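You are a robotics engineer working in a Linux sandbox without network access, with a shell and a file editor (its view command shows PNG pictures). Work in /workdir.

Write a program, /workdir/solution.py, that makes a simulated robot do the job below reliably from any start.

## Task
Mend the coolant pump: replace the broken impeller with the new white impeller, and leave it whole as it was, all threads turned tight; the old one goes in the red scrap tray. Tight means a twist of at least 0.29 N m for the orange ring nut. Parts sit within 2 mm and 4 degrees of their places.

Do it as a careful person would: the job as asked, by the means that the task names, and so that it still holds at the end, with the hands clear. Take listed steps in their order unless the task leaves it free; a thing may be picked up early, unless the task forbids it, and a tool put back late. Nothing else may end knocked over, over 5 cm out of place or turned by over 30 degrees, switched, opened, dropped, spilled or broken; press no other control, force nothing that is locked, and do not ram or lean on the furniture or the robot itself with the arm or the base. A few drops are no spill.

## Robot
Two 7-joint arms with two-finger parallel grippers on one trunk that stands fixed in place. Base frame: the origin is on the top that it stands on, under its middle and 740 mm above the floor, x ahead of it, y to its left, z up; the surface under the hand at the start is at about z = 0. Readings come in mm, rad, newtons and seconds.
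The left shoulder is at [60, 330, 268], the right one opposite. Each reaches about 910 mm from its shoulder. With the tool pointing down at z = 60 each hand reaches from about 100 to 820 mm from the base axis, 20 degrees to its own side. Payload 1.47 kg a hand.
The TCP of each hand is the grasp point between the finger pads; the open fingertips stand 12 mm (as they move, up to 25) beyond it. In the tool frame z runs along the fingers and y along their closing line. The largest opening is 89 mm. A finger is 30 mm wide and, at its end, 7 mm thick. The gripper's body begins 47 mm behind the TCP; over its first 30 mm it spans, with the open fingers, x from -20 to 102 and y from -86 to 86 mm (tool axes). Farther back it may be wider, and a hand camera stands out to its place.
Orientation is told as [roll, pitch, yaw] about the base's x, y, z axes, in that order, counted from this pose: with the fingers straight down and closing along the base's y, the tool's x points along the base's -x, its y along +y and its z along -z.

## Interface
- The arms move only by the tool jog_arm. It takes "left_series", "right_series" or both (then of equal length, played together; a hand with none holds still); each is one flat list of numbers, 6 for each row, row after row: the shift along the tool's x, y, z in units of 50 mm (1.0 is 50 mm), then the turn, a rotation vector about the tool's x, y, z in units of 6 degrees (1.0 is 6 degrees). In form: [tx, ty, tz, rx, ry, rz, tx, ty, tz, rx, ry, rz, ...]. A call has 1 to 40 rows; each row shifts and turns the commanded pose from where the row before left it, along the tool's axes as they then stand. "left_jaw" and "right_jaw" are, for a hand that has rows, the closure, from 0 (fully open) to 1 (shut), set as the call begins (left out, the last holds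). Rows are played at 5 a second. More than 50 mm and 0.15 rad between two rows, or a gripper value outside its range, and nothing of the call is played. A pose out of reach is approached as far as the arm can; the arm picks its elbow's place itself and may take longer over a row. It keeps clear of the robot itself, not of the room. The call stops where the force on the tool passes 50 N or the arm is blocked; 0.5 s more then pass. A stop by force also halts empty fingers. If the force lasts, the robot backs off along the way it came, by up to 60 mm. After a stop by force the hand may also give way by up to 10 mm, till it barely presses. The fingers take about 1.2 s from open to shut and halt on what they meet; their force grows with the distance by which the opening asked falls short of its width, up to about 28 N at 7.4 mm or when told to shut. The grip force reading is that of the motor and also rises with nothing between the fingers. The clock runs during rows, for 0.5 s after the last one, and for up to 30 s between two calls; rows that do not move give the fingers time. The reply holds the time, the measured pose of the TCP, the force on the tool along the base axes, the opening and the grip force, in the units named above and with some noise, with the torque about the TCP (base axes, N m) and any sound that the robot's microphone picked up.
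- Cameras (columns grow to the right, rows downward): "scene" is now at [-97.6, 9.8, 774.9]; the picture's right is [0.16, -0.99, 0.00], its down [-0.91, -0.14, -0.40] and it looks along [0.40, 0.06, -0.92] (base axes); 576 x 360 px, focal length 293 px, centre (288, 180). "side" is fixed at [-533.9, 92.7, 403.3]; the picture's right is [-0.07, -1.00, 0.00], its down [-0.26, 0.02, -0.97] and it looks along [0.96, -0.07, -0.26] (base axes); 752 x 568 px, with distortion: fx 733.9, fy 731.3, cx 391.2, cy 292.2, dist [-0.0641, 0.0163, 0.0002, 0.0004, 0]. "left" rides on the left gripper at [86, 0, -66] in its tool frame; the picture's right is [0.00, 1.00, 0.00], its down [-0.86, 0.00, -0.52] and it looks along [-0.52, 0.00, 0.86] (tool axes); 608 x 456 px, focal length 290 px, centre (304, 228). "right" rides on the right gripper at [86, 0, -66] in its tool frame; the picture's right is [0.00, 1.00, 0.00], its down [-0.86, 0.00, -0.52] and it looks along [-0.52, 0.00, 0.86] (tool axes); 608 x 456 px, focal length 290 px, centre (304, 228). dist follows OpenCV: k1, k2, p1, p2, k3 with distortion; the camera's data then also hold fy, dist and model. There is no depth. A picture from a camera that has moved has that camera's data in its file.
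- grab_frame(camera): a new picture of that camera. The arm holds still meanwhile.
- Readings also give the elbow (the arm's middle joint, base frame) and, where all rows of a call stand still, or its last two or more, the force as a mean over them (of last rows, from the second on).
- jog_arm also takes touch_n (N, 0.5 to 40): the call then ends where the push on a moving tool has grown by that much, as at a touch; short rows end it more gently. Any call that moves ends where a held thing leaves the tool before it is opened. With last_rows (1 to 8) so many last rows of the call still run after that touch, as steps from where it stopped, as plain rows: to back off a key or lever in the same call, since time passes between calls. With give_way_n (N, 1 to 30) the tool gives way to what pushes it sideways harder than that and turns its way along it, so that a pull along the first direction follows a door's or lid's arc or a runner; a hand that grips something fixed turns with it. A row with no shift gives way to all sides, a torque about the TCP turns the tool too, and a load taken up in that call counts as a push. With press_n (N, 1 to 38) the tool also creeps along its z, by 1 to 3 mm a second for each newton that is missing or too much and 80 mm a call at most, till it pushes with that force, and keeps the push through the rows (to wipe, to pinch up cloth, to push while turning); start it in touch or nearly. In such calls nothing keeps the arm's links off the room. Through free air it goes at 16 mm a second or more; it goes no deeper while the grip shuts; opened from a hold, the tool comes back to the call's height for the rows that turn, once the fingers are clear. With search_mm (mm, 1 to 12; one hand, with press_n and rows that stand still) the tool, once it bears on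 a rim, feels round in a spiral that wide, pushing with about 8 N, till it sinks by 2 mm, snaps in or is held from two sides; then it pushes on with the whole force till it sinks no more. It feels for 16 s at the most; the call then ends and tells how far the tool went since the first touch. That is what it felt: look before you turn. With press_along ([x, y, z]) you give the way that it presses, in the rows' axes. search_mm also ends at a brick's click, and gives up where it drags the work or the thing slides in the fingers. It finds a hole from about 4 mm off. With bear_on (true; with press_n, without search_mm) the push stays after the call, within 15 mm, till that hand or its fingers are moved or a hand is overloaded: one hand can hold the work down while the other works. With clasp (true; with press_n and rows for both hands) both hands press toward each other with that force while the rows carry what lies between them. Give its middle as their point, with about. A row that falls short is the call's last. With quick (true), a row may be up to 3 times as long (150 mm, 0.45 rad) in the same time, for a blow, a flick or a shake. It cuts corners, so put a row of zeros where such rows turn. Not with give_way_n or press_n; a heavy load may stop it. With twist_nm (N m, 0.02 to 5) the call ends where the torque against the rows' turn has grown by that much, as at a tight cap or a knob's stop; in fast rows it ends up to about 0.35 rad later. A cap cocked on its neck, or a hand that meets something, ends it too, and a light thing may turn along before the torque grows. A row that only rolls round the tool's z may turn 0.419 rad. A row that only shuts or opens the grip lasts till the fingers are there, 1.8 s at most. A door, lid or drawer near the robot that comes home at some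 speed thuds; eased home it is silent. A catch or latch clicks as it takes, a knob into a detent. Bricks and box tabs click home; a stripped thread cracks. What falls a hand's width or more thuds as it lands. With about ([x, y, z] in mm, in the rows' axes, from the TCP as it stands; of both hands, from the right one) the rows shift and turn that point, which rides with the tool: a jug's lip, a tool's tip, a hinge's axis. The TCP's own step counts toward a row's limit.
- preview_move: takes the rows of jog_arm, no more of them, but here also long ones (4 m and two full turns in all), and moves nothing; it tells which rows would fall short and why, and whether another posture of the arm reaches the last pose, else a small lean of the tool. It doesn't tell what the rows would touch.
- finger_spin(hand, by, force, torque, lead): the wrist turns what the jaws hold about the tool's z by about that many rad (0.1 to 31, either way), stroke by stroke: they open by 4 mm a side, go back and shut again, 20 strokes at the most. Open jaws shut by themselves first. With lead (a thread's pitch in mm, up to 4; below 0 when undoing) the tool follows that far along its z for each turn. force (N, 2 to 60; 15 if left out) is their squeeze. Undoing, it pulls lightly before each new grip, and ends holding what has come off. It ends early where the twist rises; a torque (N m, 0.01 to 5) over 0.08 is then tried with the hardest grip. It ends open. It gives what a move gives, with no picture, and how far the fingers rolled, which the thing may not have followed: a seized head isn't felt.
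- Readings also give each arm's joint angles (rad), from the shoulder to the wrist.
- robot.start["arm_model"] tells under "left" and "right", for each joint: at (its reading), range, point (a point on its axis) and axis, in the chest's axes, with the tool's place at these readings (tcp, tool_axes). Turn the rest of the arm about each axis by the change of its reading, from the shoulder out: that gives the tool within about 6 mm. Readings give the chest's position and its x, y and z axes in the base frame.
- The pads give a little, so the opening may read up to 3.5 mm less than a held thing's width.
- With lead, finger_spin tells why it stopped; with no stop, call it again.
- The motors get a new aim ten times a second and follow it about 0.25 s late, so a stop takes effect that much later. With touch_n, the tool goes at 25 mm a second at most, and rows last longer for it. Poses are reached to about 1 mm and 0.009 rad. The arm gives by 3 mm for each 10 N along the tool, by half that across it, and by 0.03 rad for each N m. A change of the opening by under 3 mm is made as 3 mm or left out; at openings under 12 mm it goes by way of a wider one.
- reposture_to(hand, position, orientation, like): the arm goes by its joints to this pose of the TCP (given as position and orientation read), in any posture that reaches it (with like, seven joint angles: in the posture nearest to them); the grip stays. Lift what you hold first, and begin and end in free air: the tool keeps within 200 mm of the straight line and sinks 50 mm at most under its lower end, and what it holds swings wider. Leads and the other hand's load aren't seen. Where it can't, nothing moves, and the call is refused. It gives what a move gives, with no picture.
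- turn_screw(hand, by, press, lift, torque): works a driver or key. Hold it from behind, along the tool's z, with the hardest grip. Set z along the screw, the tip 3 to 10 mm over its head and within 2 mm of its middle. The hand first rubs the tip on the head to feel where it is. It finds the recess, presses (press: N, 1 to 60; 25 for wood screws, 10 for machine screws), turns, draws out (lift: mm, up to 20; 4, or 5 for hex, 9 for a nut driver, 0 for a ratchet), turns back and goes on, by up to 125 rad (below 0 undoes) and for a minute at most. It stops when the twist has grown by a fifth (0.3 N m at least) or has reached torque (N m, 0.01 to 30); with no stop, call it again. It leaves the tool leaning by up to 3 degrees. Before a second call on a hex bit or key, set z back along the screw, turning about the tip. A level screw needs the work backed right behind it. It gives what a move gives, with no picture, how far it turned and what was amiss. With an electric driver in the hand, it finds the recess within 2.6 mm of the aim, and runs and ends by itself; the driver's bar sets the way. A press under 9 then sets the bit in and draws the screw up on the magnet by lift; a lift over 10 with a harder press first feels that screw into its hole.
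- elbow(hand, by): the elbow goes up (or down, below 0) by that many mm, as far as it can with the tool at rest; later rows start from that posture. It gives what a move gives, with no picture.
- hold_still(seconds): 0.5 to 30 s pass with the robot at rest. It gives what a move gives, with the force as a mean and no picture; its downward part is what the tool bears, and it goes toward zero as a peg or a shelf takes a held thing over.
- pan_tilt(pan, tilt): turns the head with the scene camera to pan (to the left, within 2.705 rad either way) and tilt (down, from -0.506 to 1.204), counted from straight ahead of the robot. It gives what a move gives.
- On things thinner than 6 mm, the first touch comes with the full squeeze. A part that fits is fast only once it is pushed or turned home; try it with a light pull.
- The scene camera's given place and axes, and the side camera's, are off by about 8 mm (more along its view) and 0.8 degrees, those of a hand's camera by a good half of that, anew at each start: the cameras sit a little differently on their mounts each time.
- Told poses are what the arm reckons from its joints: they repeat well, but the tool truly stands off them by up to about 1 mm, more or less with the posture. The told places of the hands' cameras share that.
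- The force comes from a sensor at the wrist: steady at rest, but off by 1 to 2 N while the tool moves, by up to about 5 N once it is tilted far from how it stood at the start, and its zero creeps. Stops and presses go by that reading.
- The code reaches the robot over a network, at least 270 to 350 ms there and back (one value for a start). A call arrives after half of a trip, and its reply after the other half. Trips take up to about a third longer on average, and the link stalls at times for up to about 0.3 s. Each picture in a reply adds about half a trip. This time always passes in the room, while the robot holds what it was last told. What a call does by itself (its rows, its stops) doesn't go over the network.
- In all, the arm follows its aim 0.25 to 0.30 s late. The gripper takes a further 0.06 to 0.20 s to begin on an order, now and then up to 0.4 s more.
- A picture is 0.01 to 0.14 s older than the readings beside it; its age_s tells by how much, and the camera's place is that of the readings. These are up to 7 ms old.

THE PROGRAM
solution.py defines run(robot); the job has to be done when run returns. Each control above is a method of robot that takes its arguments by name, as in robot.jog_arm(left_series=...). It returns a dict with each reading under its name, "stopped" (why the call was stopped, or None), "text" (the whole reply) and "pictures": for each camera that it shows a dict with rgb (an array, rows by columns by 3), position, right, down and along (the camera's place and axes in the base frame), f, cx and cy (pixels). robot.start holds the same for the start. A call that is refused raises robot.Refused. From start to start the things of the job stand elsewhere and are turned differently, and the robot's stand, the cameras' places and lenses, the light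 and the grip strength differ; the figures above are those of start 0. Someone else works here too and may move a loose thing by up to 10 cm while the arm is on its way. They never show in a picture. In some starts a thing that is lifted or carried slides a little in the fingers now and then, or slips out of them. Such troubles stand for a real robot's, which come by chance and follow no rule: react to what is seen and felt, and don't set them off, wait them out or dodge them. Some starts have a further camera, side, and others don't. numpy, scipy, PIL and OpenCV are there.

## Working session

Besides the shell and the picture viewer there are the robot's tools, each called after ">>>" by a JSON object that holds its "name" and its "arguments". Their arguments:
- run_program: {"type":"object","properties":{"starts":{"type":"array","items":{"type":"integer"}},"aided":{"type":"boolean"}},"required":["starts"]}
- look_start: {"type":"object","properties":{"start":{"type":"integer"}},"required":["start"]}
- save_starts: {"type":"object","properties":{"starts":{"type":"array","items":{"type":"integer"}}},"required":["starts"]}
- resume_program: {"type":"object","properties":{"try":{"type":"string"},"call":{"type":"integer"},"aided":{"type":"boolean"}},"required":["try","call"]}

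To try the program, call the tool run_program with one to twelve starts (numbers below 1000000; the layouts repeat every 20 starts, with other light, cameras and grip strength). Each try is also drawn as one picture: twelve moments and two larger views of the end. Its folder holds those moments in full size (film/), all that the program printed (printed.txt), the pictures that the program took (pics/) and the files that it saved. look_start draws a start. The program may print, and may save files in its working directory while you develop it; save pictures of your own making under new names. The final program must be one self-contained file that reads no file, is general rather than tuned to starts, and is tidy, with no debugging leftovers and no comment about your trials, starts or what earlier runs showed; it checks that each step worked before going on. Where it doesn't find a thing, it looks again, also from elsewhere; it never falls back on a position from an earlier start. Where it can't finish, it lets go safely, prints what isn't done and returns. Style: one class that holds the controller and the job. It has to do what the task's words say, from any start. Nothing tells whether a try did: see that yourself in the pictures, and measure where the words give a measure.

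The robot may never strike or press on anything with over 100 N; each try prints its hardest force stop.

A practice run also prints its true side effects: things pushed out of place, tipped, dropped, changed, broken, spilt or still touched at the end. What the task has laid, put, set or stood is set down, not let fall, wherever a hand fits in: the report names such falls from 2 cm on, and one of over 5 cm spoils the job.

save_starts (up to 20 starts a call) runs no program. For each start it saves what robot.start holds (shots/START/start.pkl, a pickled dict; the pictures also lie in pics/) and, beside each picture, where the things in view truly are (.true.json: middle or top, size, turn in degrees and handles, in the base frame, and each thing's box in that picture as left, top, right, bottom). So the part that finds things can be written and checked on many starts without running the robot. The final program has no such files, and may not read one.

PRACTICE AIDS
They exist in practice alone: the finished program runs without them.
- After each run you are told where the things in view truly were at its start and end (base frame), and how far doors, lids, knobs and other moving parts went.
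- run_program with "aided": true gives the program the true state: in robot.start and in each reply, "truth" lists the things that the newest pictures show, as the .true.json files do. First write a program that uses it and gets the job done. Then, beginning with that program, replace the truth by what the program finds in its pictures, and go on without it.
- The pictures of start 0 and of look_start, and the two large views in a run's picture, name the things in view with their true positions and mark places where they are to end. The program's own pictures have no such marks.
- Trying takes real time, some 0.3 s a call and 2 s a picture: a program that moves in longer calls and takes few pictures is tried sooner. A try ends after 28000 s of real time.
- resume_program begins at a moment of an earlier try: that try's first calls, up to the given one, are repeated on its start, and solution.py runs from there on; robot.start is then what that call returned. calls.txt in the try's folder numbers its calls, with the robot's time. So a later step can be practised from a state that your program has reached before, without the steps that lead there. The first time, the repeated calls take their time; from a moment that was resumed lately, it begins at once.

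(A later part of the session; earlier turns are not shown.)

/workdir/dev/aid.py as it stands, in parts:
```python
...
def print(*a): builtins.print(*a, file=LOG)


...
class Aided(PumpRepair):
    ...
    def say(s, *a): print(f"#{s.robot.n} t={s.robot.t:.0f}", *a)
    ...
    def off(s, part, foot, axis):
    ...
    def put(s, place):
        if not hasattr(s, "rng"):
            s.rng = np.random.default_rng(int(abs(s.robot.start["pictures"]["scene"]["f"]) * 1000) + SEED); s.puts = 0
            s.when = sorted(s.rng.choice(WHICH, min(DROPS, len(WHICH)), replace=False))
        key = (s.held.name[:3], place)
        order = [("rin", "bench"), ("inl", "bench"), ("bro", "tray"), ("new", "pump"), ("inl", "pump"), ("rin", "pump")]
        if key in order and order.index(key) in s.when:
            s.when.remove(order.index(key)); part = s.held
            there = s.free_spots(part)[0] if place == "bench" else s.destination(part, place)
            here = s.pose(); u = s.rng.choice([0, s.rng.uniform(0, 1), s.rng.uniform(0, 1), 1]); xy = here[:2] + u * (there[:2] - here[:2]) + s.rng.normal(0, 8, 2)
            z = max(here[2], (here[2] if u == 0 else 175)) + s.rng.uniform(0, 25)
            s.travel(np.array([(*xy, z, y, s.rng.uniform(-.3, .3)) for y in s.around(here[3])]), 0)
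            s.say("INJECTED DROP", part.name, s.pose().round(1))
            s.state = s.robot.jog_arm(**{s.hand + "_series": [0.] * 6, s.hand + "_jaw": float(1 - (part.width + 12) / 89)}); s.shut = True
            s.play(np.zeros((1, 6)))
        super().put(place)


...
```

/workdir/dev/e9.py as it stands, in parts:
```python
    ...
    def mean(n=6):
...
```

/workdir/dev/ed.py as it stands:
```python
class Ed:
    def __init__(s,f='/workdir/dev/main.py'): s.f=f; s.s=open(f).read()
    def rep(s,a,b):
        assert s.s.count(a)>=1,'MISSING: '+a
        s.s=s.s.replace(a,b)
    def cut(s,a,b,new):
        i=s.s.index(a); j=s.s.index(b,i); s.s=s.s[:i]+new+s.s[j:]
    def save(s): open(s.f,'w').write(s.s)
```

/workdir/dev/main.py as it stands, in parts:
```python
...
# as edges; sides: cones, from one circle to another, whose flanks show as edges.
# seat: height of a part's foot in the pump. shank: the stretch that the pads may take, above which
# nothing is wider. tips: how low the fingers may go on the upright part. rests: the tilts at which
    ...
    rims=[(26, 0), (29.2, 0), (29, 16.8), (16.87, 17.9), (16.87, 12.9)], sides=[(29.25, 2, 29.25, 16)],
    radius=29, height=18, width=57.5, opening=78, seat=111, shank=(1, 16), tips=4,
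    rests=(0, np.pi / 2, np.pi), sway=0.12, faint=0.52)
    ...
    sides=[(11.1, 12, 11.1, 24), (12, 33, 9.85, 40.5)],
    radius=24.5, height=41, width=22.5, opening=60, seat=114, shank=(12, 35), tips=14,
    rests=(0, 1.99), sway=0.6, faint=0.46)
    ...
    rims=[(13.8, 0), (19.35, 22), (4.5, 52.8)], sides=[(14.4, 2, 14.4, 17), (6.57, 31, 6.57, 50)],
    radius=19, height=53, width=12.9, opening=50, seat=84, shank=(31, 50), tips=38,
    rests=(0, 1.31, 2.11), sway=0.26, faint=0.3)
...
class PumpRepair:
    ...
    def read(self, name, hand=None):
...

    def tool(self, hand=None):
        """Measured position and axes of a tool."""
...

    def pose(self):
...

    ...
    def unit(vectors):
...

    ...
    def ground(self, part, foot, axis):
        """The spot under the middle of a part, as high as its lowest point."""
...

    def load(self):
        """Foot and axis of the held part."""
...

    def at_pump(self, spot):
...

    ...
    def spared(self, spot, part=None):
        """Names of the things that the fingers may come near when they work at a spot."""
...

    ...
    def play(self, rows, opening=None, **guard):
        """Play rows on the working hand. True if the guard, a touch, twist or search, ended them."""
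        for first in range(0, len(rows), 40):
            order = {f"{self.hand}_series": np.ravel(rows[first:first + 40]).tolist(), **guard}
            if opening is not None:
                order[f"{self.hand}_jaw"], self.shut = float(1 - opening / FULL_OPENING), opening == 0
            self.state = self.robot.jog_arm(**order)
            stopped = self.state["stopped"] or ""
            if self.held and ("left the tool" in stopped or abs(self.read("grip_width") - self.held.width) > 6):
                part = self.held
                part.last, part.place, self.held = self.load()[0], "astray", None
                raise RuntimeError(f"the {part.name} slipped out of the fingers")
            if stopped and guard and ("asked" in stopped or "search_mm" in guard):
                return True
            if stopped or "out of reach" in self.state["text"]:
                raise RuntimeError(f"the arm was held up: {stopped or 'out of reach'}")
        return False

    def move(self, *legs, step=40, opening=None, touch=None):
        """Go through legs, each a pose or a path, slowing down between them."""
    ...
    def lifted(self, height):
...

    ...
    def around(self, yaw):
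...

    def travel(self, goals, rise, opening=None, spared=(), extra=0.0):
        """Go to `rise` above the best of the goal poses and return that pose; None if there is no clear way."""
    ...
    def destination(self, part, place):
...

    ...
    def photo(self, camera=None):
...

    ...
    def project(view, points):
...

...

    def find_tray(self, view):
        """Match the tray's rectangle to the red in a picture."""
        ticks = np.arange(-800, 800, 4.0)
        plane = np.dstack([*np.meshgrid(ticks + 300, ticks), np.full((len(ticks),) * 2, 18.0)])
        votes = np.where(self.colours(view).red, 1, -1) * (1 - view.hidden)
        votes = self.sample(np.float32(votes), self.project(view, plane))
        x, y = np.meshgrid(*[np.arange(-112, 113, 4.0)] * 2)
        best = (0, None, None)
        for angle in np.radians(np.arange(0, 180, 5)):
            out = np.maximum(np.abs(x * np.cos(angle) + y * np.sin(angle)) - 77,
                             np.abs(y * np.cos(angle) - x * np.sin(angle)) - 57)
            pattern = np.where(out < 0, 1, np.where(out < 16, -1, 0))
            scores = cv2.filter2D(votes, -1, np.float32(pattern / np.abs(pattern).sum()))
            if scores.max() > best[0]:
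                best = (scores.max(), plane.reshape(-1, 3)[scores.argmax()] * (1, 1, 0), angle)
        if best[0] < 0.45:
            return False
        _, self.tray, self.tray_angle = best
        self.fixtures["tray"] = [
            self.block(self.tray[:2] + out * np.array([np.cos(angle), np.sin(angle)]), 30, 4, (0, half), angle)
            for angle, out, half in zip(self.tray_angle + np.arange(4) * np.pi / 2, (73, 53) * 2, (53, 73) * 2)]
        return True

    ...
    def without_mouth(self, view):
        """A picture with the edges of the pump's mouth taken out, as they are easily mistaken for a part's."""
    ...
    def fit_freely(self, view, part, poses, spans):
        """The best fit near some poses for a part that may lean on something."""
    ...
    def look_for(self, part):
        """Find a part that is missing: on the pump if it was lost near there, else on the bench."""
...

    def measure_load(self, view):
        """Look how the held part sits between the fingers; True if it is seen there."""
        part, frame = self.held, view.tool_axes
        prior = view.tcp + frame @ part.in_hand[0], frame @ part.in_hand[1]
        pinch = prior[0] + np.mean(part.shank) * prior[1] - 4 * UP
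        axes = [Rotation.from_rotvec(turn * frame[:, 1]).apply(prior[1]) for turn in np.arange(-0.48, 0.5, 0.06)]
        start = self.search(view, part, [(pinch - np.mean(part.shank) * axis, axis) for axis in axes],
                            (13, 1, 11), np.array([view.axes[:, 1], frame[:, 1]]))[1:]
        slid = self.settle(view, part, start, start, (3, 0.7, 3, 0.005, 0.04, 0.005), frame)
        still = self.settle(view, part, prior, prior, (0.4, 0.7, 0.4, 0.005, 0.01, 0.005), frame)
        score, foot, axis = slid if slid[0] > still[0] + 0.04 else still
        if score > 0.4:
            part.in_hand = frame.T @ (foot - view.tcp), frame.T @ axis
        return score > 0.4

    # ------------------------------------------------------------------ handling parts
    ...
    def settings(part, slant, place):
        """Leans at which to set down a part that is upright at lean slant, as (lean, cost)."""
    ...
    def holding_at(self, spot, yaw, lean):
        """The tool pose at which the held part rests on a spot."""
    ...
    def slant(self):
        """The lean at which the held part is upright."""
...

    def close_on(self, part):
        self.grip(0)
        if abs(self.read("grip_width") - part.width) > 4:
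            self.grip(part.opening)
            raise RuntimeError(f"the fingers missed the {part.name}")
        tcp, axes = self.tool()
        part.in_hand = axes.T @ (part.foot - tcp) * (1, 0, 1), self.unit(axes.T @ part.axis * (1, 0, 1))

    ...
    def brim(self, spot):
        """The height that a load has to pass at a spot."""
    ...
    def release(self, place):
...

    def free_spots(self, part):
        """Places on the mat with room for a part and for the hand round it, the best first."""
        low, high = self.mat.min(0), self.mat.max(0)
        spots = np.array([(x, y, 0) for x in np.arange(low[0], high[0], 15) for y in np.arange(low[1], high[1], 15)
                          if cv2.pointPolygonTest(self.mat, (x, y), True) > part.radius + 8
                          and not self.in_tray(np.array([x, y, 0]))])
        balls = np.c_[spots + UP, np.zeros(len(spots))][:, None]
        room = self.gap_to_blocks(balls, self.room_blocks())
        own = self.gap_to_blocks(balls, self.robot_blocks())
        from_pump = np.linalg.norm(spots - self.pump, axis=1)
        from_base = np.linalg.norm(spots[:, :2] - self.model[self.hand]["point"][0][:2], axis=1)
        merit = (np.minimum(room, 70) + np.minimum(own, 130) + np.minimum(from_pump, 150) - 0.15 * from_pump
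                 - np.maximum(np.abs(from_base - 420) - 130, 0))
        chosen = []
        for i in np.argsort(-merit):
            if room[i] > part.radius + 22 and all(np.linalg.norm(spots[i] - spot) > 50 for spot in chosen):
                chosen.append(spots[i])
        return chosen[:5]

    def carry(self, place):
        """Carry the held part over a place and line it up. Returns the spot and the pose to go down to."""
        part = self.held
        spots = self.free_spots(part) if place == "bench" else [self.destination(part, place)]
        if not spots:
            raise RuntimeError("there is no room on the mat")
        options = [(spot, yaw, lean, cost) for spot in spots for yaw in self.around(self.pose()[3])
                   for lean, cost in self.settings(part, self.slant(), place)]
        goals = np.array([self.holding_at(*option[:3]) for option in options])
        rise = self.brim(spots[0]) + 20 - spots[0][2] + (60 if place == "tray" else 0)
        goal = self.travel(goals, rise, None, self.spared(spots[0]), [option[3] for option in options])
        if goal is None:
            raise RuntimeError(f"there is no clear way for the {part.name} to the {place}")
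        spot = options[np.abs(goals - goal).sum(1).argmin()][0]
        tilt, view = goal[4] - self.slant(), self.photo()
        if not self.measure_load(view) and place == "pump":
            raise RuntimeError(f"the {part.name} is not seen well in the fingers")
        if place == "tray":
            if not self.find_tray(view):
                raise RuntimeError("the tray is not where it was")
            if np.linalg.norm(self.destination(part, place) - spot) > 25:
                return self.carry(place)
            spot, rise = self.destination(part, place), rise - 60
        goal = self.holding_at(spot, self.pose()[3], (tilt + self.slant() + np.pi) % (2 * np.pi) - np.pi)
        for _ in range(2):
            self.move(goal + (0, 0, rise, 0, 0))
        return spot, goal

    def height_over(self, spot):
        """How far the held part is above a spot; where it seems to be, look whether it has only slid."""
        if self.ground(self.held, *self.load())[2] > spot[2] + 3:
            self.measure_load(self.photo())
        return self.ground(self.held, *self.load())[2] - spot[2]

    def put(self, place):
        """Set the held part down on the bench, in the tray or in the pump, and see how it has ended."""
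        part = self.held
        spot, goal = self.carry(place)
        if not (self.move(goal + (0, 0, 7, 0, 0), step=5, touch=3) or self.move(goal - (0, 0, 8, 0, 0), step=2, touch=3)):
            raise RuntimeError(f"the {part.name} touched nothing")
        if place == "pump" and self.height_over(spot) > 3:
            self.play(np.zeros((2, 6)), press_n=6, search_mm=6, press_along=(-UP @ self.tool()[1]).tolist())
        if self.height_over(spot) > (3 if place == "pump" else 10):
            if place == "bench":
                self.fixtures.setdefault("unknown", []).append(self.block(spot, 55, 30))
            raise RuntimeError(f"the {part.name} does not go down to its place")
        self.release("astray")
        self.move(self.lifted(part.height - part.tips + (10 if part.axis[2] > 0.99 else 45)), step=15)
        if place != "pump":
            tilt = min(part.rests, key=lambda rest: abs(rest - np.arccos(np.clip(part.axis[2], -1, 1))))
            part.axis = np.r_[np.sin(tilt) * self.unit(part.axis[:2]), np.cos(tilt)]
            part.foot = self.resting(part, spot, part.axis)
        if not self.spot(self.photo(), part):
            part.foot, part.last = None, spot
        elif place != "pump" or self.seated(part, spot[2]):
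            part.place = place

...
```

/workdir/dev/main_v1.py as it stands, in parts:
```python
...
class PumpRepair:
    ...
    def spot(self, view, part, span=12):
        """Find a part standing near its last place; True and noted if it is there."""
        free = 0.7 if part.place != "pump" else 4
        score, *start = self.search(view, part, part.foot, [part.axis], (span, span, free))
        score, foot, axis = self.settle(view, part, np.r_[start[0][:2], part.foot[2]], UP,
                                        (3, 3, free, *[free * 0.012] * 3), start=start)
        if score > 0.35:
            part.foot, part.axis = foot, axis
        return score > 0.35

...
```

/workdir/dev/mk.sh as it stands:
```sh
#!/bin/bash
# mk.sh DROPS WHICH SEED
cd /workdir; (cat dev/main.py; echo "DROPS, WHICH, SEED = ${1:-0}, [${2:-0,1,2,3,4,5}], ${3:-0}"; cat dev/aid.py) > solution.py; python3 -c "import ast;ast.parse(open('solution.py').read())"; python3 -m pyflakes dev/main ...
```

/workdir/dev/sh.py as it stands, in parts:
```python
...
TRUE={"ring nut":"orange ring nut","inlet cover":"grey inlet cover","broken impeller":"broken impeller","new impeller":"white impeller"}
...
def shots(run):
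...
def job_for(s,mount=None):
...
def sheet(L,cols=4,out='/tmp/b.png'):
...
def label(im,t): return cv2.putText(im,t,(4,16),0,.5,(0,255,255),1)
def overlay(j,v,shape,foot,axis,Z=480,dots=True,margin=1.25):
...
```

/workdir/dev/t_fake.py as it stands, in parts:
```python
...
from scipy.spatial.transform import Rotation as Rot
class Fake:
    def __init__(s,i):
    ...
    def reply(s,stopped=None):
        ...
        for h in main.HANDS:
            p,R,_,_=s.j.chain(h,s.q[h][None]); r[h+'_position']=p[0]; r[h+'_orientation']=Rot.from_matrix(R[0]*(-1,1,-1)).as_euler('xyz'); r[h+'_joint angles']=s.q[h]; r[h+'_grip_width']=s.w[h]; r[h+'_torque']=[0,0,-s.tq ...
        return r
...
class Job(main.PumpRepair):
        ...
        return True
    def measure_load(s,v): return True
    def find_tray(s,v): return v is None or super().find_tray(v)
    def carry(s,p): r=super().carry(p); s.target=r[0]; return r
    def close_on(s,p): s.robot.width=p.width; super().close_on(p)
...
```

```bash
cd /workdir; cat > dev/rep.sh <<'EOF'
#!/bin/bash
# rep.sh RUN : mishaps and oddities per start
for d in /workdir/runs/$1_start*; do echo "--- $(basename $d) $(grep -c '== STEP' $d/log.txt) steps $(tail -1 $d/log.txt | cut -c1-8)"; grep -h "Mishap\|FAILED\|on pump\|INJECTED\|REFUSED\|NONE\|first touch\|Could not\|Error${2:+\|$2}" $d/log.txt | cut -c1-${W:-150} | head -${N:-12}; done
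EOF
chmod +x dev/rep.sh; dev/rep.sh 015; grep -h TIGHTEN runs/015_start{0,1,2,4,6}/log.txt | cut -c1-140; grep -h " high " runs/015_*/log.txt | awk '{print $4}' | sort -n | awk '{a[NR]=$1} END {print a[1],a[int(NR/10)],a[int(NR/2)],a[int(NR*0.9)],a[NR-4],a[NR-2],a[NR]}'
```

```text
--- 015_start0 10 steps cpu 28.4
   #126 jog_arm: the left tool went since the first touch: [0.0, 2.3, 0.4] / stopped in row 2 (left hand): it sank and bears again, or is held from tw
--- 015_start1 10 steps cpu 26.8
--- 015_start10 10 steps cpu 28.2
   #147 jog_arm: the left tool went since the first touch: [0.1, 2.1, -0.1]
   #169 jog_arm: the left tool went since the first touch: [-0.5, 1.4, -6.2] / stopped in row 2 (left hand): it sank and bears again, or is held from 
--- 015_start11 10 steps cpu 31.9
--- 015_start12 11 steps cpu 29.5
   #126 jog_arm: the left tool went since the first touch: [-0.3, 1.0, -17.6] / stopped in row 2 (left hand): it sank and bears again, or is held from
--- 015_start2 10 steps cpu 33.8
--- 015_start3 10 steps cpu 25.7
   #126 jog_arm: the right tool went since the first touch: [1.5, -0.7, 0.2] / stopped in row 2 (right hand): it sank and bears again, or is held from
--- 015_start4 12 steps cpu 34.4
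   #129 jog_arm: the left tool went since the first touch: [3.9, 6.1, -17.6] / stopped in row 2 (left hand): it sank and bears again, or is held from 
Mishap: the new impeller does not go down to its place.
#135 t=256 load FAILED new impeller [0.37, 0.08] slid [0. 0. 0.] mid [247. -96.  56.] tilt 0/17 err [ 9.7 -1.8  2.3]
   #161 jog_arm: the left tool went since the first touch: [-0.9, 0.6, -17.2] / stopped in row 2 (left hand): it sank and bears again, or is held from
   #183 jog_arm: the left tool went since the first touch: [-2.0, 1.4, -6.2] / stopped in row 2 (left hand): it sank and bears again, or is held from 
   #204 jog_arm: the left tool went since the first touch: [-0.8, 0.9, -0.4]
--- 015_start5 12 steps cpu 43.1
   #127 jog_arm: the left tool went since the first touch: [-0.1, 0.4, -17.4] / stopped in row 2 (left hand): it sank and bears again, or is held from
#133 t=237 spot FAILED inlet cover [0.08, 0.08] mid [ 295. -221.   20.] tilt 0/0 err [-7.4 96.1 -0.7]
Mishap: the inlet cover is not where it was.
   #160 jog_arm: the left tool went since the first touch: [-0.7, 1.4, -3.8] / stopped in row 2 (left hand): it sank and bears again, or is held from 
   #182 jog_arm: the left tool went since the first touch: [0.0, 0.2, -0.5]
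--- 015_start6 15 steps cpu 48.4
#112 t=199 spot FAILED new impeller [0.08, 0.09] mid [ 172. -124.   27.] tilt 0/0 err [ 68.3 -16.9  -0.2]
Mishap: the new impeller is not where it was.
Mishap: the new impeller slipped out of the fingers.
   #196 jog_arm: the left tool went since the first touch: [-0.7, 1.8, -0.1]
--- 015_start7 10 steps cpu 27.8
#125 t=230 load FAILED new impeller [0.33, 0.38] slid [0. 0. 0.] mid [155. -14. 118.] tilt 1/0 err [ 0.4 -0.5 -0. ]
   #126 jog_arm: the left tool went since the first touch: [0.2, 2.2, 0.0]
   #148 jog_arm: the left tool went since the first touch: [0.6, 1.5, -3.8] / stopped in row 2 (left hand): it sank and bears again, or is held from t
--- 015_start9 12 steps cpu 39.0
Mishap: the new impeller slipped out of the fingers.
#124 t=228 on pump False new impeller [0.27, 0.35, 0.45, 0.57] False
   #149 jog_arm: the right tool went since the first touch: [0.0, -1.1, -17.6] / stopped in row 2 (right hand): it sank and bears again, or is held fr
   #171 jog_arm: the right tool went since the first touch: [0.5, -2.6, -4.0] / stopped in row 2 (right hand): it sank and bears again, or is held fro
   #193 jog_arm: the right tool went since the first touch: [0.9, -1.1, -0.1] / stopped in row 2 (right hand): it sank and bears again, or is held fro
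#239 t=416 TIGHTEN True [0.02, 0.26, 0.47, 0.51, 0.11, 0.64, -0.03, 0.21, 0.45, -0.06, 0.06, -0.02, -0.26]
#271 t=455 TIGHTEN True [0.02, 0.06, 0.49, 0.55, 0.53, 0.68, 0.56, 0.56, 0.0, 0.11, 0.18, 0.31, 0.11]
#240 t=423 TIGHTEN True [-0.01, 0.22, 0.21, 0.24, -0.04, 0.13, 0.19, 0.36, 0.22, 0.23, 0.59, 0.12, 0.36]
#272 t=463 TIGHTEN True [-0.01, 0.17, 0.17, 0.33, 0.48, 0.39, 0.34, -0.26, 0.16, 0.14, 0.01, 0.82, 0.51]
#257 t=455 TIGHTEN True [0.0, 0.2, 0.3, 0.29, 0.5, 0.58, 0.62, 0.43, 0.72, 0.38, 0.22, 0.18, 0.2]
#289 t=496 TIGHTEN True [0.0, 0.02, 0.21, 0.19, 0.21, 0.11, -0.34, 0.37, 0.56, 0.46, 0.18, 0.05, 0.22]
#277 t=506 TIGHTEN True [-0.02, 0.33, 0.24, 0.24, -0.12, -0.13, -0.1, 0.01, 0.35, 0.66, 0.17, 0.54, -0.14]
#309 t=545 TIGHTEN True [-0.01, 0.15, 0.3, 0.23, -0.39, 0.32, 0.68, 0.92, 0.34, 0.43, 0.33, 0.55, 0.41]
#289 t=524 TIGHTEN True [0.02, 0.07, 0.53, 0.58, 0.33, 0.22, 0.3, 0.23, 0.66, 0.38, -0.01, 0.51, 0.11]
#321 t=563 TIGHTEN True [0.02, 0.34, 0.24, 0.11, 0.11, 0.27, 0.52, 0.52, 0.15, 0.61, 0.54, 0.34, 0.28]
-2.4 -0.5 -0.1 5.9 19.2 20.3 28.7
```

```bash
cd /workdir; cat > dev/t_ins.py <<'EOF'
import sys; sys.path.insert(0,'/workdir/dev')
from sh import *
UP=M.UP
for run in sys.argv[1:]:
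    S=shots(run); P=np.array([s for s in S if 'orange ring nut' in s['truth']][0]['truth']['orange ring nut']['centre'][:2])
    exact=[p for p in ([226.3,56.6],[155.6,-14.1],[297,127.3],[170,0],[170,-50],[170,-150]) if np.linalg.norm(P-p)<3][0]
    for i,s in enumerate(S):
        if 'height_over' in s['by'] and 'carry' in S[i-1]['by'] and s['held']:
            j,v=job_for(s); h=j.hand; out=j.unit(j.pump[:2]-j.model[h]['point'][0][:2]); F=np.c_[out,[-out[1],out[0]]]
            foot,axis=j.load(); t=s['truth'].get(TRUE[j.held.name])
            print(run[4:],s['n'],h[0],j.held.name[:5],'(out,side): est foot-pump',(foot-j.pump)[:2]@F,'pump err',(j.pump[:2]-exact)@F,'true mid',t and (t['centre'][:2]-np.array(exact))@F,'z est/true',(foot[2]-j.held.seat).round(1),t and t['centre'][2]-j.held.height/2-j.held.seat,'cam',round(np.degrees(np.arctan2(*(v.tool_axes[:2,0]@F)[::-1]))),'F',np.r_[j.read('contact_force')[:2]@F,j.read('contact_force')[2]])
EOF
python3 dev/t_ins.py $(cd runs; ls -d 015_*); grep -A22 "STEP bring the new imp" runs/015_start4/log.txt | head -24 | cut -c1-170
```

```text
start0 125 l new i (out,side): est foot-pump [0.72 0.08] pump err [-0.12 -0.72] true mid [0.88 0.29] z est/true 17.4 17.5 cam 76 F [-0.19 -0.12 -0.6 ]
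start1 147 l inlet (out,side): est foot-pump [ 0.57 -0.37] pump err [-0.13  0.2 ] true mid [-1.22 -0.28] z est/true 6.4 3.5 cam -18 F [ 2.15 -0.49 -0.6 ]
start10 146 l inlet (out,side): est foot-pump [ 0.12 -0.24] pump err [ 0.01 -0.56] true mid [ 0.36 -0.57] z est/true 3.3 3.5 cam 46 F [-0.19  0.46 -0.7 ]
start10 168 l ring  (out,side): est foot-pump [ 0.87 -0.33] pump err [ 0.01 -0.56] true mid [ 1.73 -0.23] z est/true 12.3 13.0 cam 48 F [0.19 0.12 0.  ]
start12 125 l new i (out,side): est foot-pump [0.53 0.02] pump err [ 0.25 -0.33] true mid [0.97 0.15] z est/true 17.1 17.5 cam 43 F [-1.33  0.06  0.5 ]
start3 125 r new i (out,side): est foot-pump [0.08 0.13] pump err [-0.33  0.45] true mid [-0.63 -1.26] z est/true 20.0 17.5 cam 89 F [ 0.41 -0.29 -0.7 ]
start4 128 l new i (out,side): est foot-pump [0.34 0.08] pump err [0.65 0.42] true mid [ 6.64 -5.59] z est/true 26.2 35.5 cam 125 F [-0.47 -0.18  0.6 ]
start4 140 l new i (out,side): est foot-pump [103.36  66.07] pump err [0.65 0.42] true mid [99.11 57.89] z est/true -78.9 -81.5 cam 62 F [-0.05 -0.19  0.  ]
start4 160 l new i (out,side): est foot-pump [-1.    0.23] pump err [0.65 0.42] true mid [0.55 2.34] z est/true 17.0 19.5 cam 62 F [-0.41  0.01 -0.8 ]
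start4 182 l inlet (out,side): est foot-pump [-0.08 -0.54] pump err [0.65 0.42] true mid [1.78 3.03] z est/true 3.9 6.5 cam 62 F [-0.86 -0.49  0.3 ]
start4 203 l ring  (out,side): est foot-pump [ 0.39 -0.51] pump err [0.65 0.42] true mid [2.21 0.84] z est/true 12.7 12.0 cam 32 F [-0.22 -0.04 -0.2 ]
start5 106 l broke (out,side): est foot-pump [-216.43   48.12] pump err [-0.06 -0.47] true mid [-215.69   48.19] z est/true -75.7 -79.5 cam 35 F [-0.23 -0.56 -0.4 ]
start5 126 l new i (out,side): est foot-pump [0.44 0.24] pump err [-0.06 -0.47] true mid [ 0.97 -0.22] z est/true 17.5 17.5 cam 6 F [-0.31 -0.44 -0.9 ]
start5 159 l inlet (out,side): est foot-pump [ 0.33 -0.17] pump err [-0.06 -0.47] true mid [ 0.97 -0.22] z est/true 3.8 3.5 cam 6 F [-1.12  0.05 -0.5 ]
start5 181 l ring  (out,side): est foot-pump [0.05 0.23] pump err [-0.06 -0.47] true mid [0. 0.] z est/true 12.5 12.0 cam -23 F [-0.28 -0.35  0.1 ]
start6 195 l inlet (out,side): est foot-pump [ 0.42 -0.02] pump err [-0.01 -0.12] true mid [0.01 0.41] z est/true 3.6 3.5 cam -66 F [-0.2  -0.36 -0.1 ]
start7 125 l new i (out,side): est foot-pump [ 0.16 -0.22] pump err [ 0.24 -0.26] true mid [-0.26 -0.55] z est/true 7.5 7.5 cam -140 F [-0.27  0.9   0.4 ]
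start7 147 l inlet (out,side): est foot-pump [ 0.71 -0.16] pump err [ 0.24 -0.26] true mid [ 0.71 -0.82] z est/true 3.8 4.5 cam -79 F [-0.36  0.2   1.  ]
start9 148 r new i (out,side): est foot-pump [-0.38  0.18] pump err [1.73 0.04] true mid [0.95 0.32] z est/true 18.0 17.5 cam -85 F [-0.44 -0.25  0.4 ]
start9 170 r inlet (out,side): est foot-pump [ 0.09 -0.06] pump err [1.73 0.04] true mid [0.95 0.32] z est/true 3.8 4.5 cam 64 F [-0.51 -0.38  0.4 ]
start9 192 r ring  (out,side): est foot-pump [ 0.7  -0.48] pump err [1.73 0.04] true mid [0.95 0.32] z est/true 11.9 12.0 cam 66 F [ 0.19 -0.25  0.1 ]
#111 t=200 == STEP bring the new impeller to the pump
#113 t=209 travel left [117. 117.  66.] [260.  15.] cpu 0.5
#114 t=209 spot new impeller [0.75] mid [117. 116.  27.] tilt 0/0 err [ 0.3 -0.5 -0.3]
#117 t=214 spot new impeller [0.76] mid [117. 117.  27.] tilt 0/0 err [-0.1 -0.3 -0.1]
#119 t=217 closed new impeller 12.9 [-20.91   0.    62.61] F [-0.5  0.1 -0.1]
#123 t=224 travel left [158. -12. 150.] [-130.   15.] cpu 0.1
#124 t=224 load new impeller [0.72, 0.43] slid [ 7.4 -0.9 12.1] mid [162.  -8. 156.] tilt 3/0 err [ 4.7  7.1 -8.5]
#128 t=230 load new impeller [0.77, 0.4] slid [14.2 -0.  -2.7] mid [161.  -9. 142.] tilt 13/3 err [ 9.  12.5 -4.3]
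#128 t=230 high 28.7 F [-0.3  0.4  0.6]
   #129 jog_arm: the left tool went since the first touch: [3.9, 6.1, -17.6] / stopped in row 2 (left hand): it sank and bears again, or is held from two sides; the comma
#130 t=249 load new impeller [0.68, 0.59] slid [ -6.6   0.7 -11.3] mid [161. -10. 134.] tilt 10/7 err [5.6 6.2 3.9]
#130 t=249 high 21.4 F [0.3 0.7 0.2]
Mishap: the new impeller does not go down to its place.
#132 t=252 == STEP set the new impeller down
#134 t=256 travel left [250. -97.  61.] [-192.    3.] cpu 0.6
#135 t=256 load FAILED new impeller [0.37, 0.08] slid [0. 0. 0.] mid [247. -96.  56.] tilt 0/17 err [ 9.7 -1.8  2.3]
#140 t=263 load new impeller [0.51, 0.4] slid [-4.6  0.5  4.1] mid [239. -95.  27.] tilt 10/17 err [ 0.6 -1.  -2.2]
#140 t=263 high -1.7 F [-0.2  0.   0. ]
#143 t=268 spot new impeller [0.44, 0.45] mid [235. -92.  26.] tilt 0/0 err [ 8.6 -0.7 -0.6]
#143 t=268 == STEP bring the new impeller to the pump
#145 t=273 travel left [235. -92.  63.] [168.   0.] cpu 0.2
#146 t=273 spot new impeller [0.7] mid [226. -91.  26.] tilt 0/0 err [ 0.2 -0.2 -0.5]
#149 t=278 spot new impeller [0.6] mid [226. -91.  26.] tilt 0/0 err [-0.4 -0.2 -0.9]
#151 t=281 closed new impeller 12.9 [ 0.47  0.   63.88] F [-0.1  0.2  0. ]
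```

```bash
cd /workdir; cat > /tmp/v.py <<'EOF'
import sys; sys.path.insert(0,'/workdir/dev')
from sh import *
L=[]
for run,ns in (('015_start4',(124,128,135)),('015_start7',(125,)),('015_start3',(121,125)),('015_start1',(143,147))):
  for s in shots(run):
    if s['n'] in ns and s['held']:
        j,v=job_for(s); p=j.held; j.measure_load(v); foot,axis=j.load()
        L.append(label(overlay(j,v,p,foot,axis,400,True,1.5),f"{run} {s['n']}"))
sheet(L,4)
EOF
python3 /tmp/v.py
```

```text
(no output)
```

View /tmp/b.png

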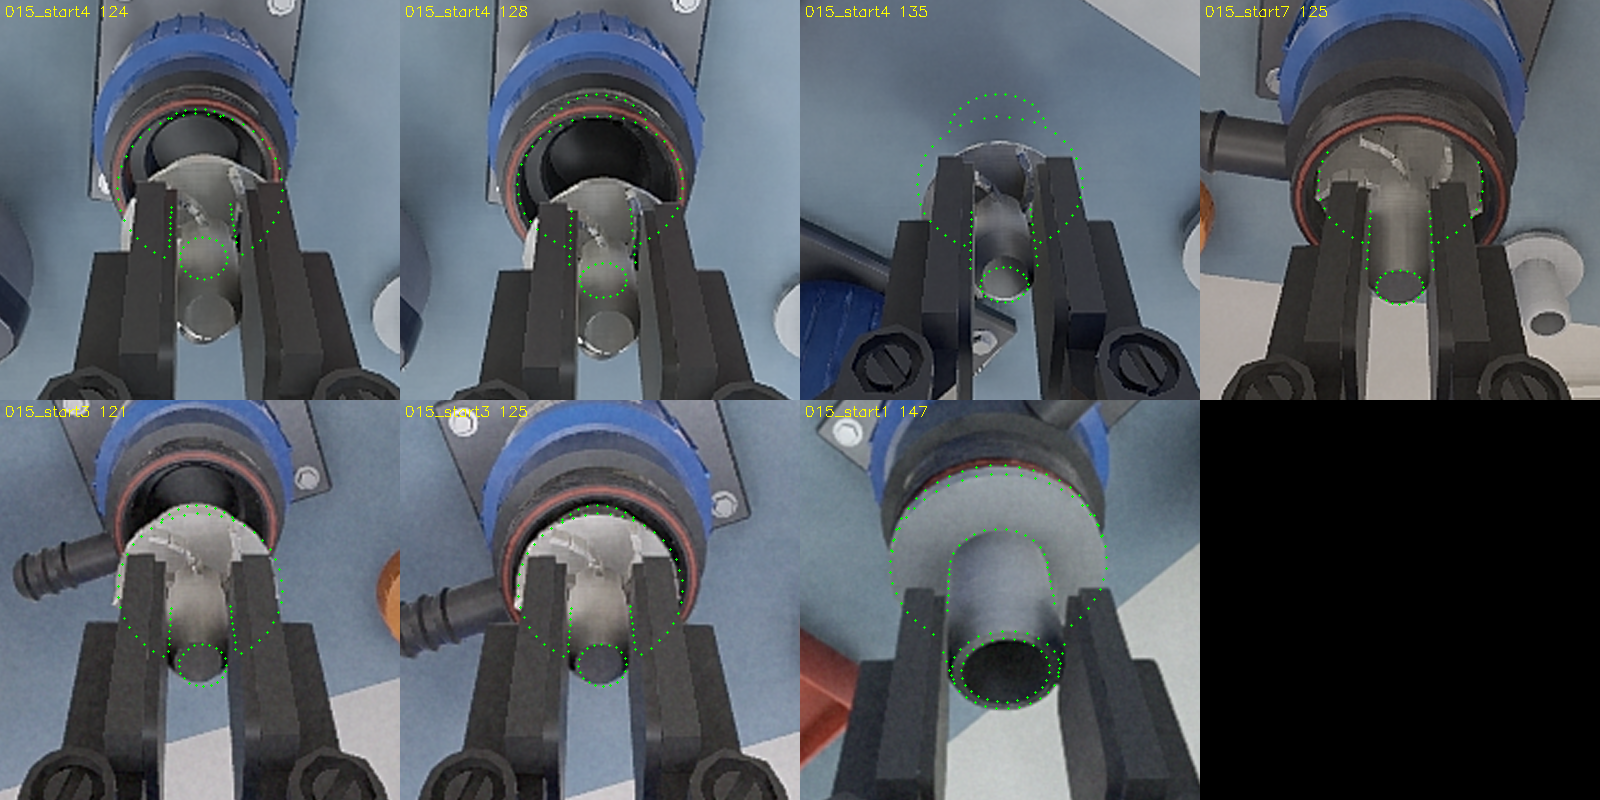

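```bash
cd /workdir; cat > dev/t_load.py <<'EOF'
# measure_load on saved shots, with the prior put wrong as after a slide
import sys; sys.path.insert(0,'/workdir/dev')
from sh import *
from scipy.spatial.transform import Rotation as Rot
UP=M.UP; R={}; bad=[]; rng=np.random.default_rng(0); names=sys.argv[1]
for run in sys.argv[2:]:
    cnt={}
    for s in shots(run):
        if not s['held'] or not {'carry','height_over','measure_load'}&set(s['by']) or s['held'][0][0] not in names: continue
        t=s['truth'].get(TRUE[s['held'][0]]); key=(s['held'][0],'touch' if 'height_over' in s['by'] else 'hover'); cnt[key]=cnt.get(key,0)+1
        if not t or t['tilt']>3 or cnt[key]>3: continue
        j,v=job_for(s); p=j.held; F=v.tool_axes
        true=F.T@(np.array(t['centre'])-UP*p.height/2-v.tcp)*(1,0,1); ax=F.T@UP
        for k in range(4):
            slide=F.T@UP*rng.uniform(0,10)*(k>0)+np.array([rng.uniform(-3,3),0,0])*(k>1); turn=Rot.from_rotvec([0,rng.uniform(-.25,.25)*(k>2),0])
            pin=true+ax*np.mean(p.shank); p.in_hand=pin+slide-turn.apply(ax)*np.mean(p.shank),turn.apply(ax)
            sc=[]; o=M.PumpRepair.settle; j.settle=lambda *a,**k:(sc.append(o(j,*a,**k)),sc[-1])[1]
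            ok=j.measure_load(v); foot,axis=j.load(); err=(foot+axis*p.height/2-t['centre'])@F; tilt=np.degrees(np.arccos(min(1,axis[2])))
            good=ok and np.abs(err[:2]).max()<2.3 and abs(err[2])<3 and tilt<t['tilt']+4
            R.setdefault(key,[]).append(np.r_[good,err,tilt,max(x[0] for x in sc)])
            if not good:
                if len(bad)<12 and not any(b[0]==(run,s['n']) for b in bad): print('BAD',run,s['n'],key,k,ok,err,round(tilt),[round(float(x[0]),2) for x in sc]); bad.append(((run,s['n']),label(overlay(j,v,p,foot,axis,400,True,1.5),f"{run} {s['n']}")))
for k in sorted(R): a=np.array(R[k]); g=a[a[:,0]>0]; print(k,f'{len(g)}/{len(a)}','mean',g.mean(0)[1:],'sd',g.std(0)[1:5],'min',g[:,-1].min().round(2))
if bad: sheet([b[1] for b in bad],4,f'/tmp/b{names[0]}.png')
EOF
cat > /tmp/e.py <<'EOF'
import sys; sys.path.insert(0,'/workdir/dev')
from ed import Ed
e=Ed()
e.cut('    def without_mouth(','    def fit_freely(','''    def without_mouth(self, view):
        """A picture without the edges round the pump's red seal, as they are easily mistaken for a part's."""
        turn = np.linspace(0, 2 * np.pi, 40)
        rims = [self.pump + np.c_[radius * np.cos(turn), radius * np.sin(turn), 0 * turn + 119] for radius in (18, 27)]
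        mouth = cv2.fillPoly(np.zeros_like(view.hidden), [np.int32(self.project(view, rim)) for rim in rims], 1)
        red, green, blue = cv2.split(cv2.GaussianBlur(np.float32(view.rgb), (0, 0), 0.7))
        seal = mouth & (red > 1.25 * green + 3) & (green < 1.25 * blue)
        width = 5 * view.f / np.linalg.norm(self.pump + 119 * UP - view.eye)
        kept = cv2.distanceTransform(1 - seal, cv2.DIST_L2, 3) > width
        return SimpleNamespace(**{**vars(view), "grain": view.grain * kept[..., None]})

''')
e.rep('''        part, frame = self.held, view.tool_axes
''','''        part, frame, view = self.held, view.tool_axes, self.without_mouth(view)
''')
e.rep("rims=[(13.8, 0), (19.35, 22), (4.5, 52.8)]","rims=[(13.8, 0), (19.35, 22), (6.5, 50.3), (4.5, 52.8)]")
e.save()
EOF
cp dev/main.py dev/main_v2b.py; R=$(cd runs; ls -d 014_* 015_*); python3 dev/t_load.py nb $R | grep -v BAD > /tmp/s0.txt; cat /tmp/s0.txt; python3 /tmp/e.py;  (python3 dev/t_load.py nb $R > /tmp/s1.txt) & python3 dev/t_load.py ir $(cd runs; ls -d 015_*) > /tmp/s2.txt; wait; cat /tmp/s1.txt /tmp/s2.txt | cut -c1-170
```

```text
('broken impeller', 'hover') 87/88 mean [-0.54  0.24  0.45  0.35  0.74] sd [0.67 0.42 0.76 0.49] min 0.57
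('broken impeller', 'touch') 4/4 mean [-0.65  0.07  0.18  0.    0.72] sd [0.27 0.07 0.42 0.  ] min 0.72
('new impeller', 'hover') 81/92 mean [-0.07  0.15 -0.04  0.47  0.74] sd [0.88 0.49 1.03 0.57] min 0.63
('new impeller', 'touch') 19/36 mean [ 0.97 -0.03 -0.91  0.38  0.74] sd [1.04 0.24 1.13 0.79] min 0.44
BAD 014_start15 144 ('new impeller', 'hover') 1 False [-2.98 -0.19 -8.74] 1 [0.39, -0.04]
BAD 014_start18 125 ('new impeller', 'touch') 0 False [ 0.11  0.01 -0.18] 0 [0.2, 0.09]
BAD 014_start19 141 ('new impeller', 'touch') 0 False [ 0.12 -0.2   0.01] 0 [0.3, 0.02]
BAD 015_start0 125 ('new impeller', 'touch') 0 False [-0.06  0.01  0.02] 0 [0.31, 0.14]
BAD 015_start11 130 ('new impeller', 'hover') 2 True [ 2.63  0.44 -2.65] 2 [0.55, 0.24]
BAD 015_start12 125 ('new impeller', 'touch') 0 False [-0.19  0.1   0.33] 0 [0.34, 0.07]
BAD 015_start3 125 ('new impeller', 'touch') 0 True [ 2.1  -0.28 -1.15] 21 [0.47, 0.35]
BAD 015_start4 124 ('new impeller', 'hover') 0 True [19.58 -2.11  1.34] 16 [0.6, 0.34]
BAD 015_start4 128 ('new impeller', 'touch') 1 True [-4.66  0.09  3.61] 1 [0.44, 0.27]
BAD 015_start5 126 ('new impeller', 'touch') 0 False [-0.3  -0.12 -0.17] 0 [0.21, 0.09]
BAD 015_start7 125 ('new impeller', 'touch') 0 False [ 0.04 -0.51 -0.08] 0 [0.35, 0.14]
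BAD 015_start9 144 ('new impeller', 'hover') 2 True [-2.3  -1.07  3.55] 2 [0.51, 0.16]
('broken impeller', 'hover') 88/88 mean [-0.53  0.26  0.42  0.37  0.64] sd [0.68 0.42 0.77 0.5 ] min 0.49
('broken impeller', 'touch') 4/4 mean [-0.66  0.07  0.19  0.    0.65] sd [0.28 0.06 0.42 0.  ] min 0.65
('new impeller', 'hover') 83/92 mean [ 0.03  0.15 -0.15  0.45  0.53] sd [0.91 0.5  1.07 0.52] min 0.45
('new impeller', 'touch') 1/36 mean [-0.81  0.01  0.04  0.    0.42] sd [0. 0. 0. 0.] min 0.42
BAD 015_start10 141 ('inlet cover', 'hover') 1 True [-3.97 -0.56  3.05] 2 [0.61, 0.21]
BAD 015_start10 146 ('inlet cover', 'touch') 0 True [-12.97  -0.8    8.43] 5 [0.67, 0.45]
BAD 015_start4 177 ('inlet cover', 'hover') 1 True [-2.38 -0.31  2.12] 3 [0.61, 0.2]
BAD 015_start6 190 ('inlet cover', 'hover') 0 True [-11.28  -0.44   5.16] 8 [0.5, 0.44]
BAD 015_start6 195 ('inlet cover', 'touch') 0 True [-11.48   0.28   5.52] 10 [0.51, 0.36]
BAD 015_start7 147 ('inlet cover', 'touch') 0 True [-14.75  -1.06   9.45] 8 [0.52, 0.44]
('inlet cover', 'hover') 87/96 mean [-0.16  0.34  0.32  0.28  0.67] sd [0.7  0.67 0.49 0.39] min 0.49
('inlet cover', 'touch') 17/28 mean [-0.57  0.32  0.34  1.37  0.58] sd [0.75 0.49 0.6  1.57] min 0.44
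('ring nut', 'hover') 96/96 mean [-0.31  0.03  0.19  0.33  0.85] sd [0.79 0.55 0.44 0.5 ] min 0.68
('ring nut', 'touch') 16/16 mean [-0.38  0.44 -0.37  0.3   0.59] sd [0.64 0.75 0.44 0.26] min 0.51
```

```bash
cd /workdir; cp dev/main_v2b.py dev/main.py; cat > /tmp/e.py <<'EOF'
import sys; sys.path.insert(0,'/workdir/dev')
from ed import Ed
e=Ed()
e.rep('''    def measure_load(self, view):
        """Look how the held part sits between the fingers; True if it is seen there."""
        part, frame = self.held, view.tool_axes
''','''    def measure_load(self, view, earlier):
        """Look how the held part sits between the fingers, by the edges that have stayed put in two pictures."""
        part, frame = self.held, view.tool_axes
        stayed = np.sum(view.grain * earlier.grain, 2) / (np.sum(view.grain ** 2, 2) + 1e-3)
        stayed = np.clip(1.5 * stayed, 0, 1)[..., None]
        view = SimpleNamespace(**{**vars(view), **{name: stayed * vars(view)[name] for name in ("gx", "gy", "grain")}})
''')
e.rep('''        if score > 0.4:
            part.in_hand = frame.T @ (foot - view.tcp), frame.T @ axis
        return score > 0.4
''','''        if score > 0.35:
            part.in_hand = frame.T @ (foot - view.tcp), frame.T @ axis
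''')
e.rep('''    def free_spots(self, part):''','''    def free_spots(self, part, failed):''')
e.rep('''all(np.linalg.norm(spots[i] - spot) > 50 for spot in chosen)''','''all(np.linalg.norm(spots[i] - spot) > 50 for spot in chosen + failed)''')
e.cut('    def carry(self, place):','        self.release("astray")\n        self.move(self.lifted(part.height','''    def carry(self, place, failed):
        """Carry the held part over a place and line it up. Returns the spot and the pose to go down to."""
        part = self.held
        spots = self.free_spots(part, failed) if place == "bench" else [self.destination(part, place)]
        if not spots:
            raise RuntimeError("there is no room on the mat")
        options = [(spot, yaw, lean, cost) for spot in spots for yaw in self.around(self.pose()[3])
                   for lean, cost in self.settings(part, self.slant(), place)]
        goals = np.array([self.holding_at(*option[:3]) for option in options])
        rise = self.brim(spots[0]) + 20 - spots[0][2]
        goal = self.travel(goals, rise + (60 if place == "tray" else 35), None, self.spared(spots[0]),
                           [option[3] for option in options])
        if goal is None:
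            raise RuntimeError(f"there is no clear way for the {part.name} to the {place}")
        spot = options[np.abs(goals - goal).sum(1).argmin()][0]
        tilt, earlier = goal[4] - self.slant(), self.photo()
        if place == "tray":
            if not self.find_tray(earlier):
                raise RuntimeError("the tray is not where it was")
            if np.linalg.norm(self.destination(part, place) - spot) > 25:
                return self.carry(place, failed)
            spot = self.destination(part, place)
        self.move(goal + (0, 0, rise, 0, 0), step=15)
        self.measure_load(self.photo(), earlier)
        goal = self.holding_at(spot, self.pose()[3], (tilt + self.slant() + np.pi) % (2 * np.pi) - np.pi)
        self.move(goal + (0, 0, rise, 0, 0))
        return spot, goal

    def height_over(self, spot):
        return self.ground(self.held, *self.load())[2] - spot[2]

    def lower(self, spot, goal):
        """Lower the held part until it bears, feeling for the opening at the pump. True if it is down on its spot."""
        fitting = self.at_pump(spot)
        gate = self.held.gate if fitting else 3
        near = goal + (0, 0, gate + 4, 0, 0)
        if not (self.move(near, step=5, touch=3) or self.move(near)
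                or self.move(goal - (0, 0, 9, 0, 0), step=2, touch=3)):
            return False
        if fitting and 2 < self.height_over(spot) < gate + 4:
            self.play(np.zeros((2, 6)), press_n=6, search_mm=6, press_along=(-UP @ self.tool()[1]).tolist())
        return self.height_over(spot) < (3 if fitting else 10)

    def put(self, place):
        """Set the held part down on the bench, in the tray or in the pump, and see how it has ended."""
        part, failed = self.held, []
        while not self.lower(*(aim := self.carry(place, failed))):
            failed.append(aim[0])
            if len(failed) > 2:
                raise RuntimeError(f"the {part.name} does not go down to its place")
            self.move(self.lifted(25), step=10)
        spot = aim[0]
''')
e.rep("# seat: height of a part's foot in the pump. shank:","# seat: height of a part's foot in the pump, and gate: how far above that it may catch on a rim.\n# shank:")
e.rep("seat=111,","seat=111, gate=7,"); e.rep("seat=114,","seat=114, gate=7,"); e.rep("seat=84,","seat=84, gate=18,")
e.save()
e=Ed('/workdir/dev/aid.py')
e.cut("    def measure_load(s","    def find_tray",'''    def measure_load(s, *a):
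        s.scores = []; p = s.held; before = p.in_hand; super().measure_load(*a)
        s.say("load" if max(s.scores) > .35 else "load FAILED", p.name, s.scores, "slid", (p.in_hand[0] - before[0]).round(1), s.off(p, *s.load()))
''')
e.cut("    def height_over(s","    def close_on",'''    def lower(s, spot, goal):
        r = super().lower(spot, goal); s.say("lowered" if r else "lower FAILED", f"high {s.height_over(spot):.1f} F", s.read("contact_force")); return r
''')
e.rep("s.free_spots(part)[0]","s.free_spots(part, [])[0]")
e.save()
e=Ed('/workdir/dev/t_fake.py'); e.rep("def measure_load(s,v): return True","def measure_load(s,*v): pass"); e.rep("def carry(s,p): r=super().carry(p)","def carry(s,*p): r=super().carry(*p)"); e.rep("return True\n    def measure","return True\n    def look_for(s,p): pass\n    def measure"); e.save()
EOF
python3 /tmp/e.py; python3 dev/t_fake.py 4 | tail -3; dev/mk.sh 2
```

```text
START 4
l [156, -14] c1.6  | W 309 | W 309 | W 309 | W 309 | l [163, -168] c0.8  | l [156, -14] c0.1  | l [268, -63] c0.6  | l [156, -14] c2.2  | l [312, 142] c0.9  | l [116, 117] c6.7 t-15 | l [155, -14] c1.3 t-15 | l [268, -63] c2.0  | l [156, -14] c-0.2  | l [163, -168] c2.4  | l [156, -14] c-0.1  | l [156, -14] c0.6  | W 309 | W 309 | W 309 | W 309 | W 309 | W 309 | W 309 | Traceback (most recent call last):
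  File "/workdir/dev/main.py", line 1385, in attempt
    action(*arguments)
    ~~~~~~^^^^^^^^^^^^
  File "/workdir/dev/main.py", line 1344, in screw_on
    raise RuntimeError("the ring nut is not tight yet")
RuntimeError: the ring nut is not tight yet

During handling of the above exception, another exception occurred:

Traceback (most recent call last):
  File "/workdir/dev/t_fake.py", line 68, in <module>
    try: j.mend()
         ~~~~~~^^
  File "/workdir/dev/main.py", line 1408, in mend
    mishaps = 0 if self.attempt(*step[1:]) else mishaps + 1
                   ~~~~~~~~~~~~^^^^^^^^^^^
  File "/workdir/dev/main.py", line 1387, in attempt
    except (RuntimeError, self.robot.Refused) as mishap:
                          ^^^^^^^^^^^^^^^^^^
AttributeError: 'Fake' object has no attribute 'Refused'
```

```bash
cd /workdir; sed -i 's/\[0,0,-s.tq\]/[0,0,s.tq]/; s/^class Fake:/class Fake:\n    class Refused(Exception): pass/' dev/t_fake.py
```

```text
(no output)
```

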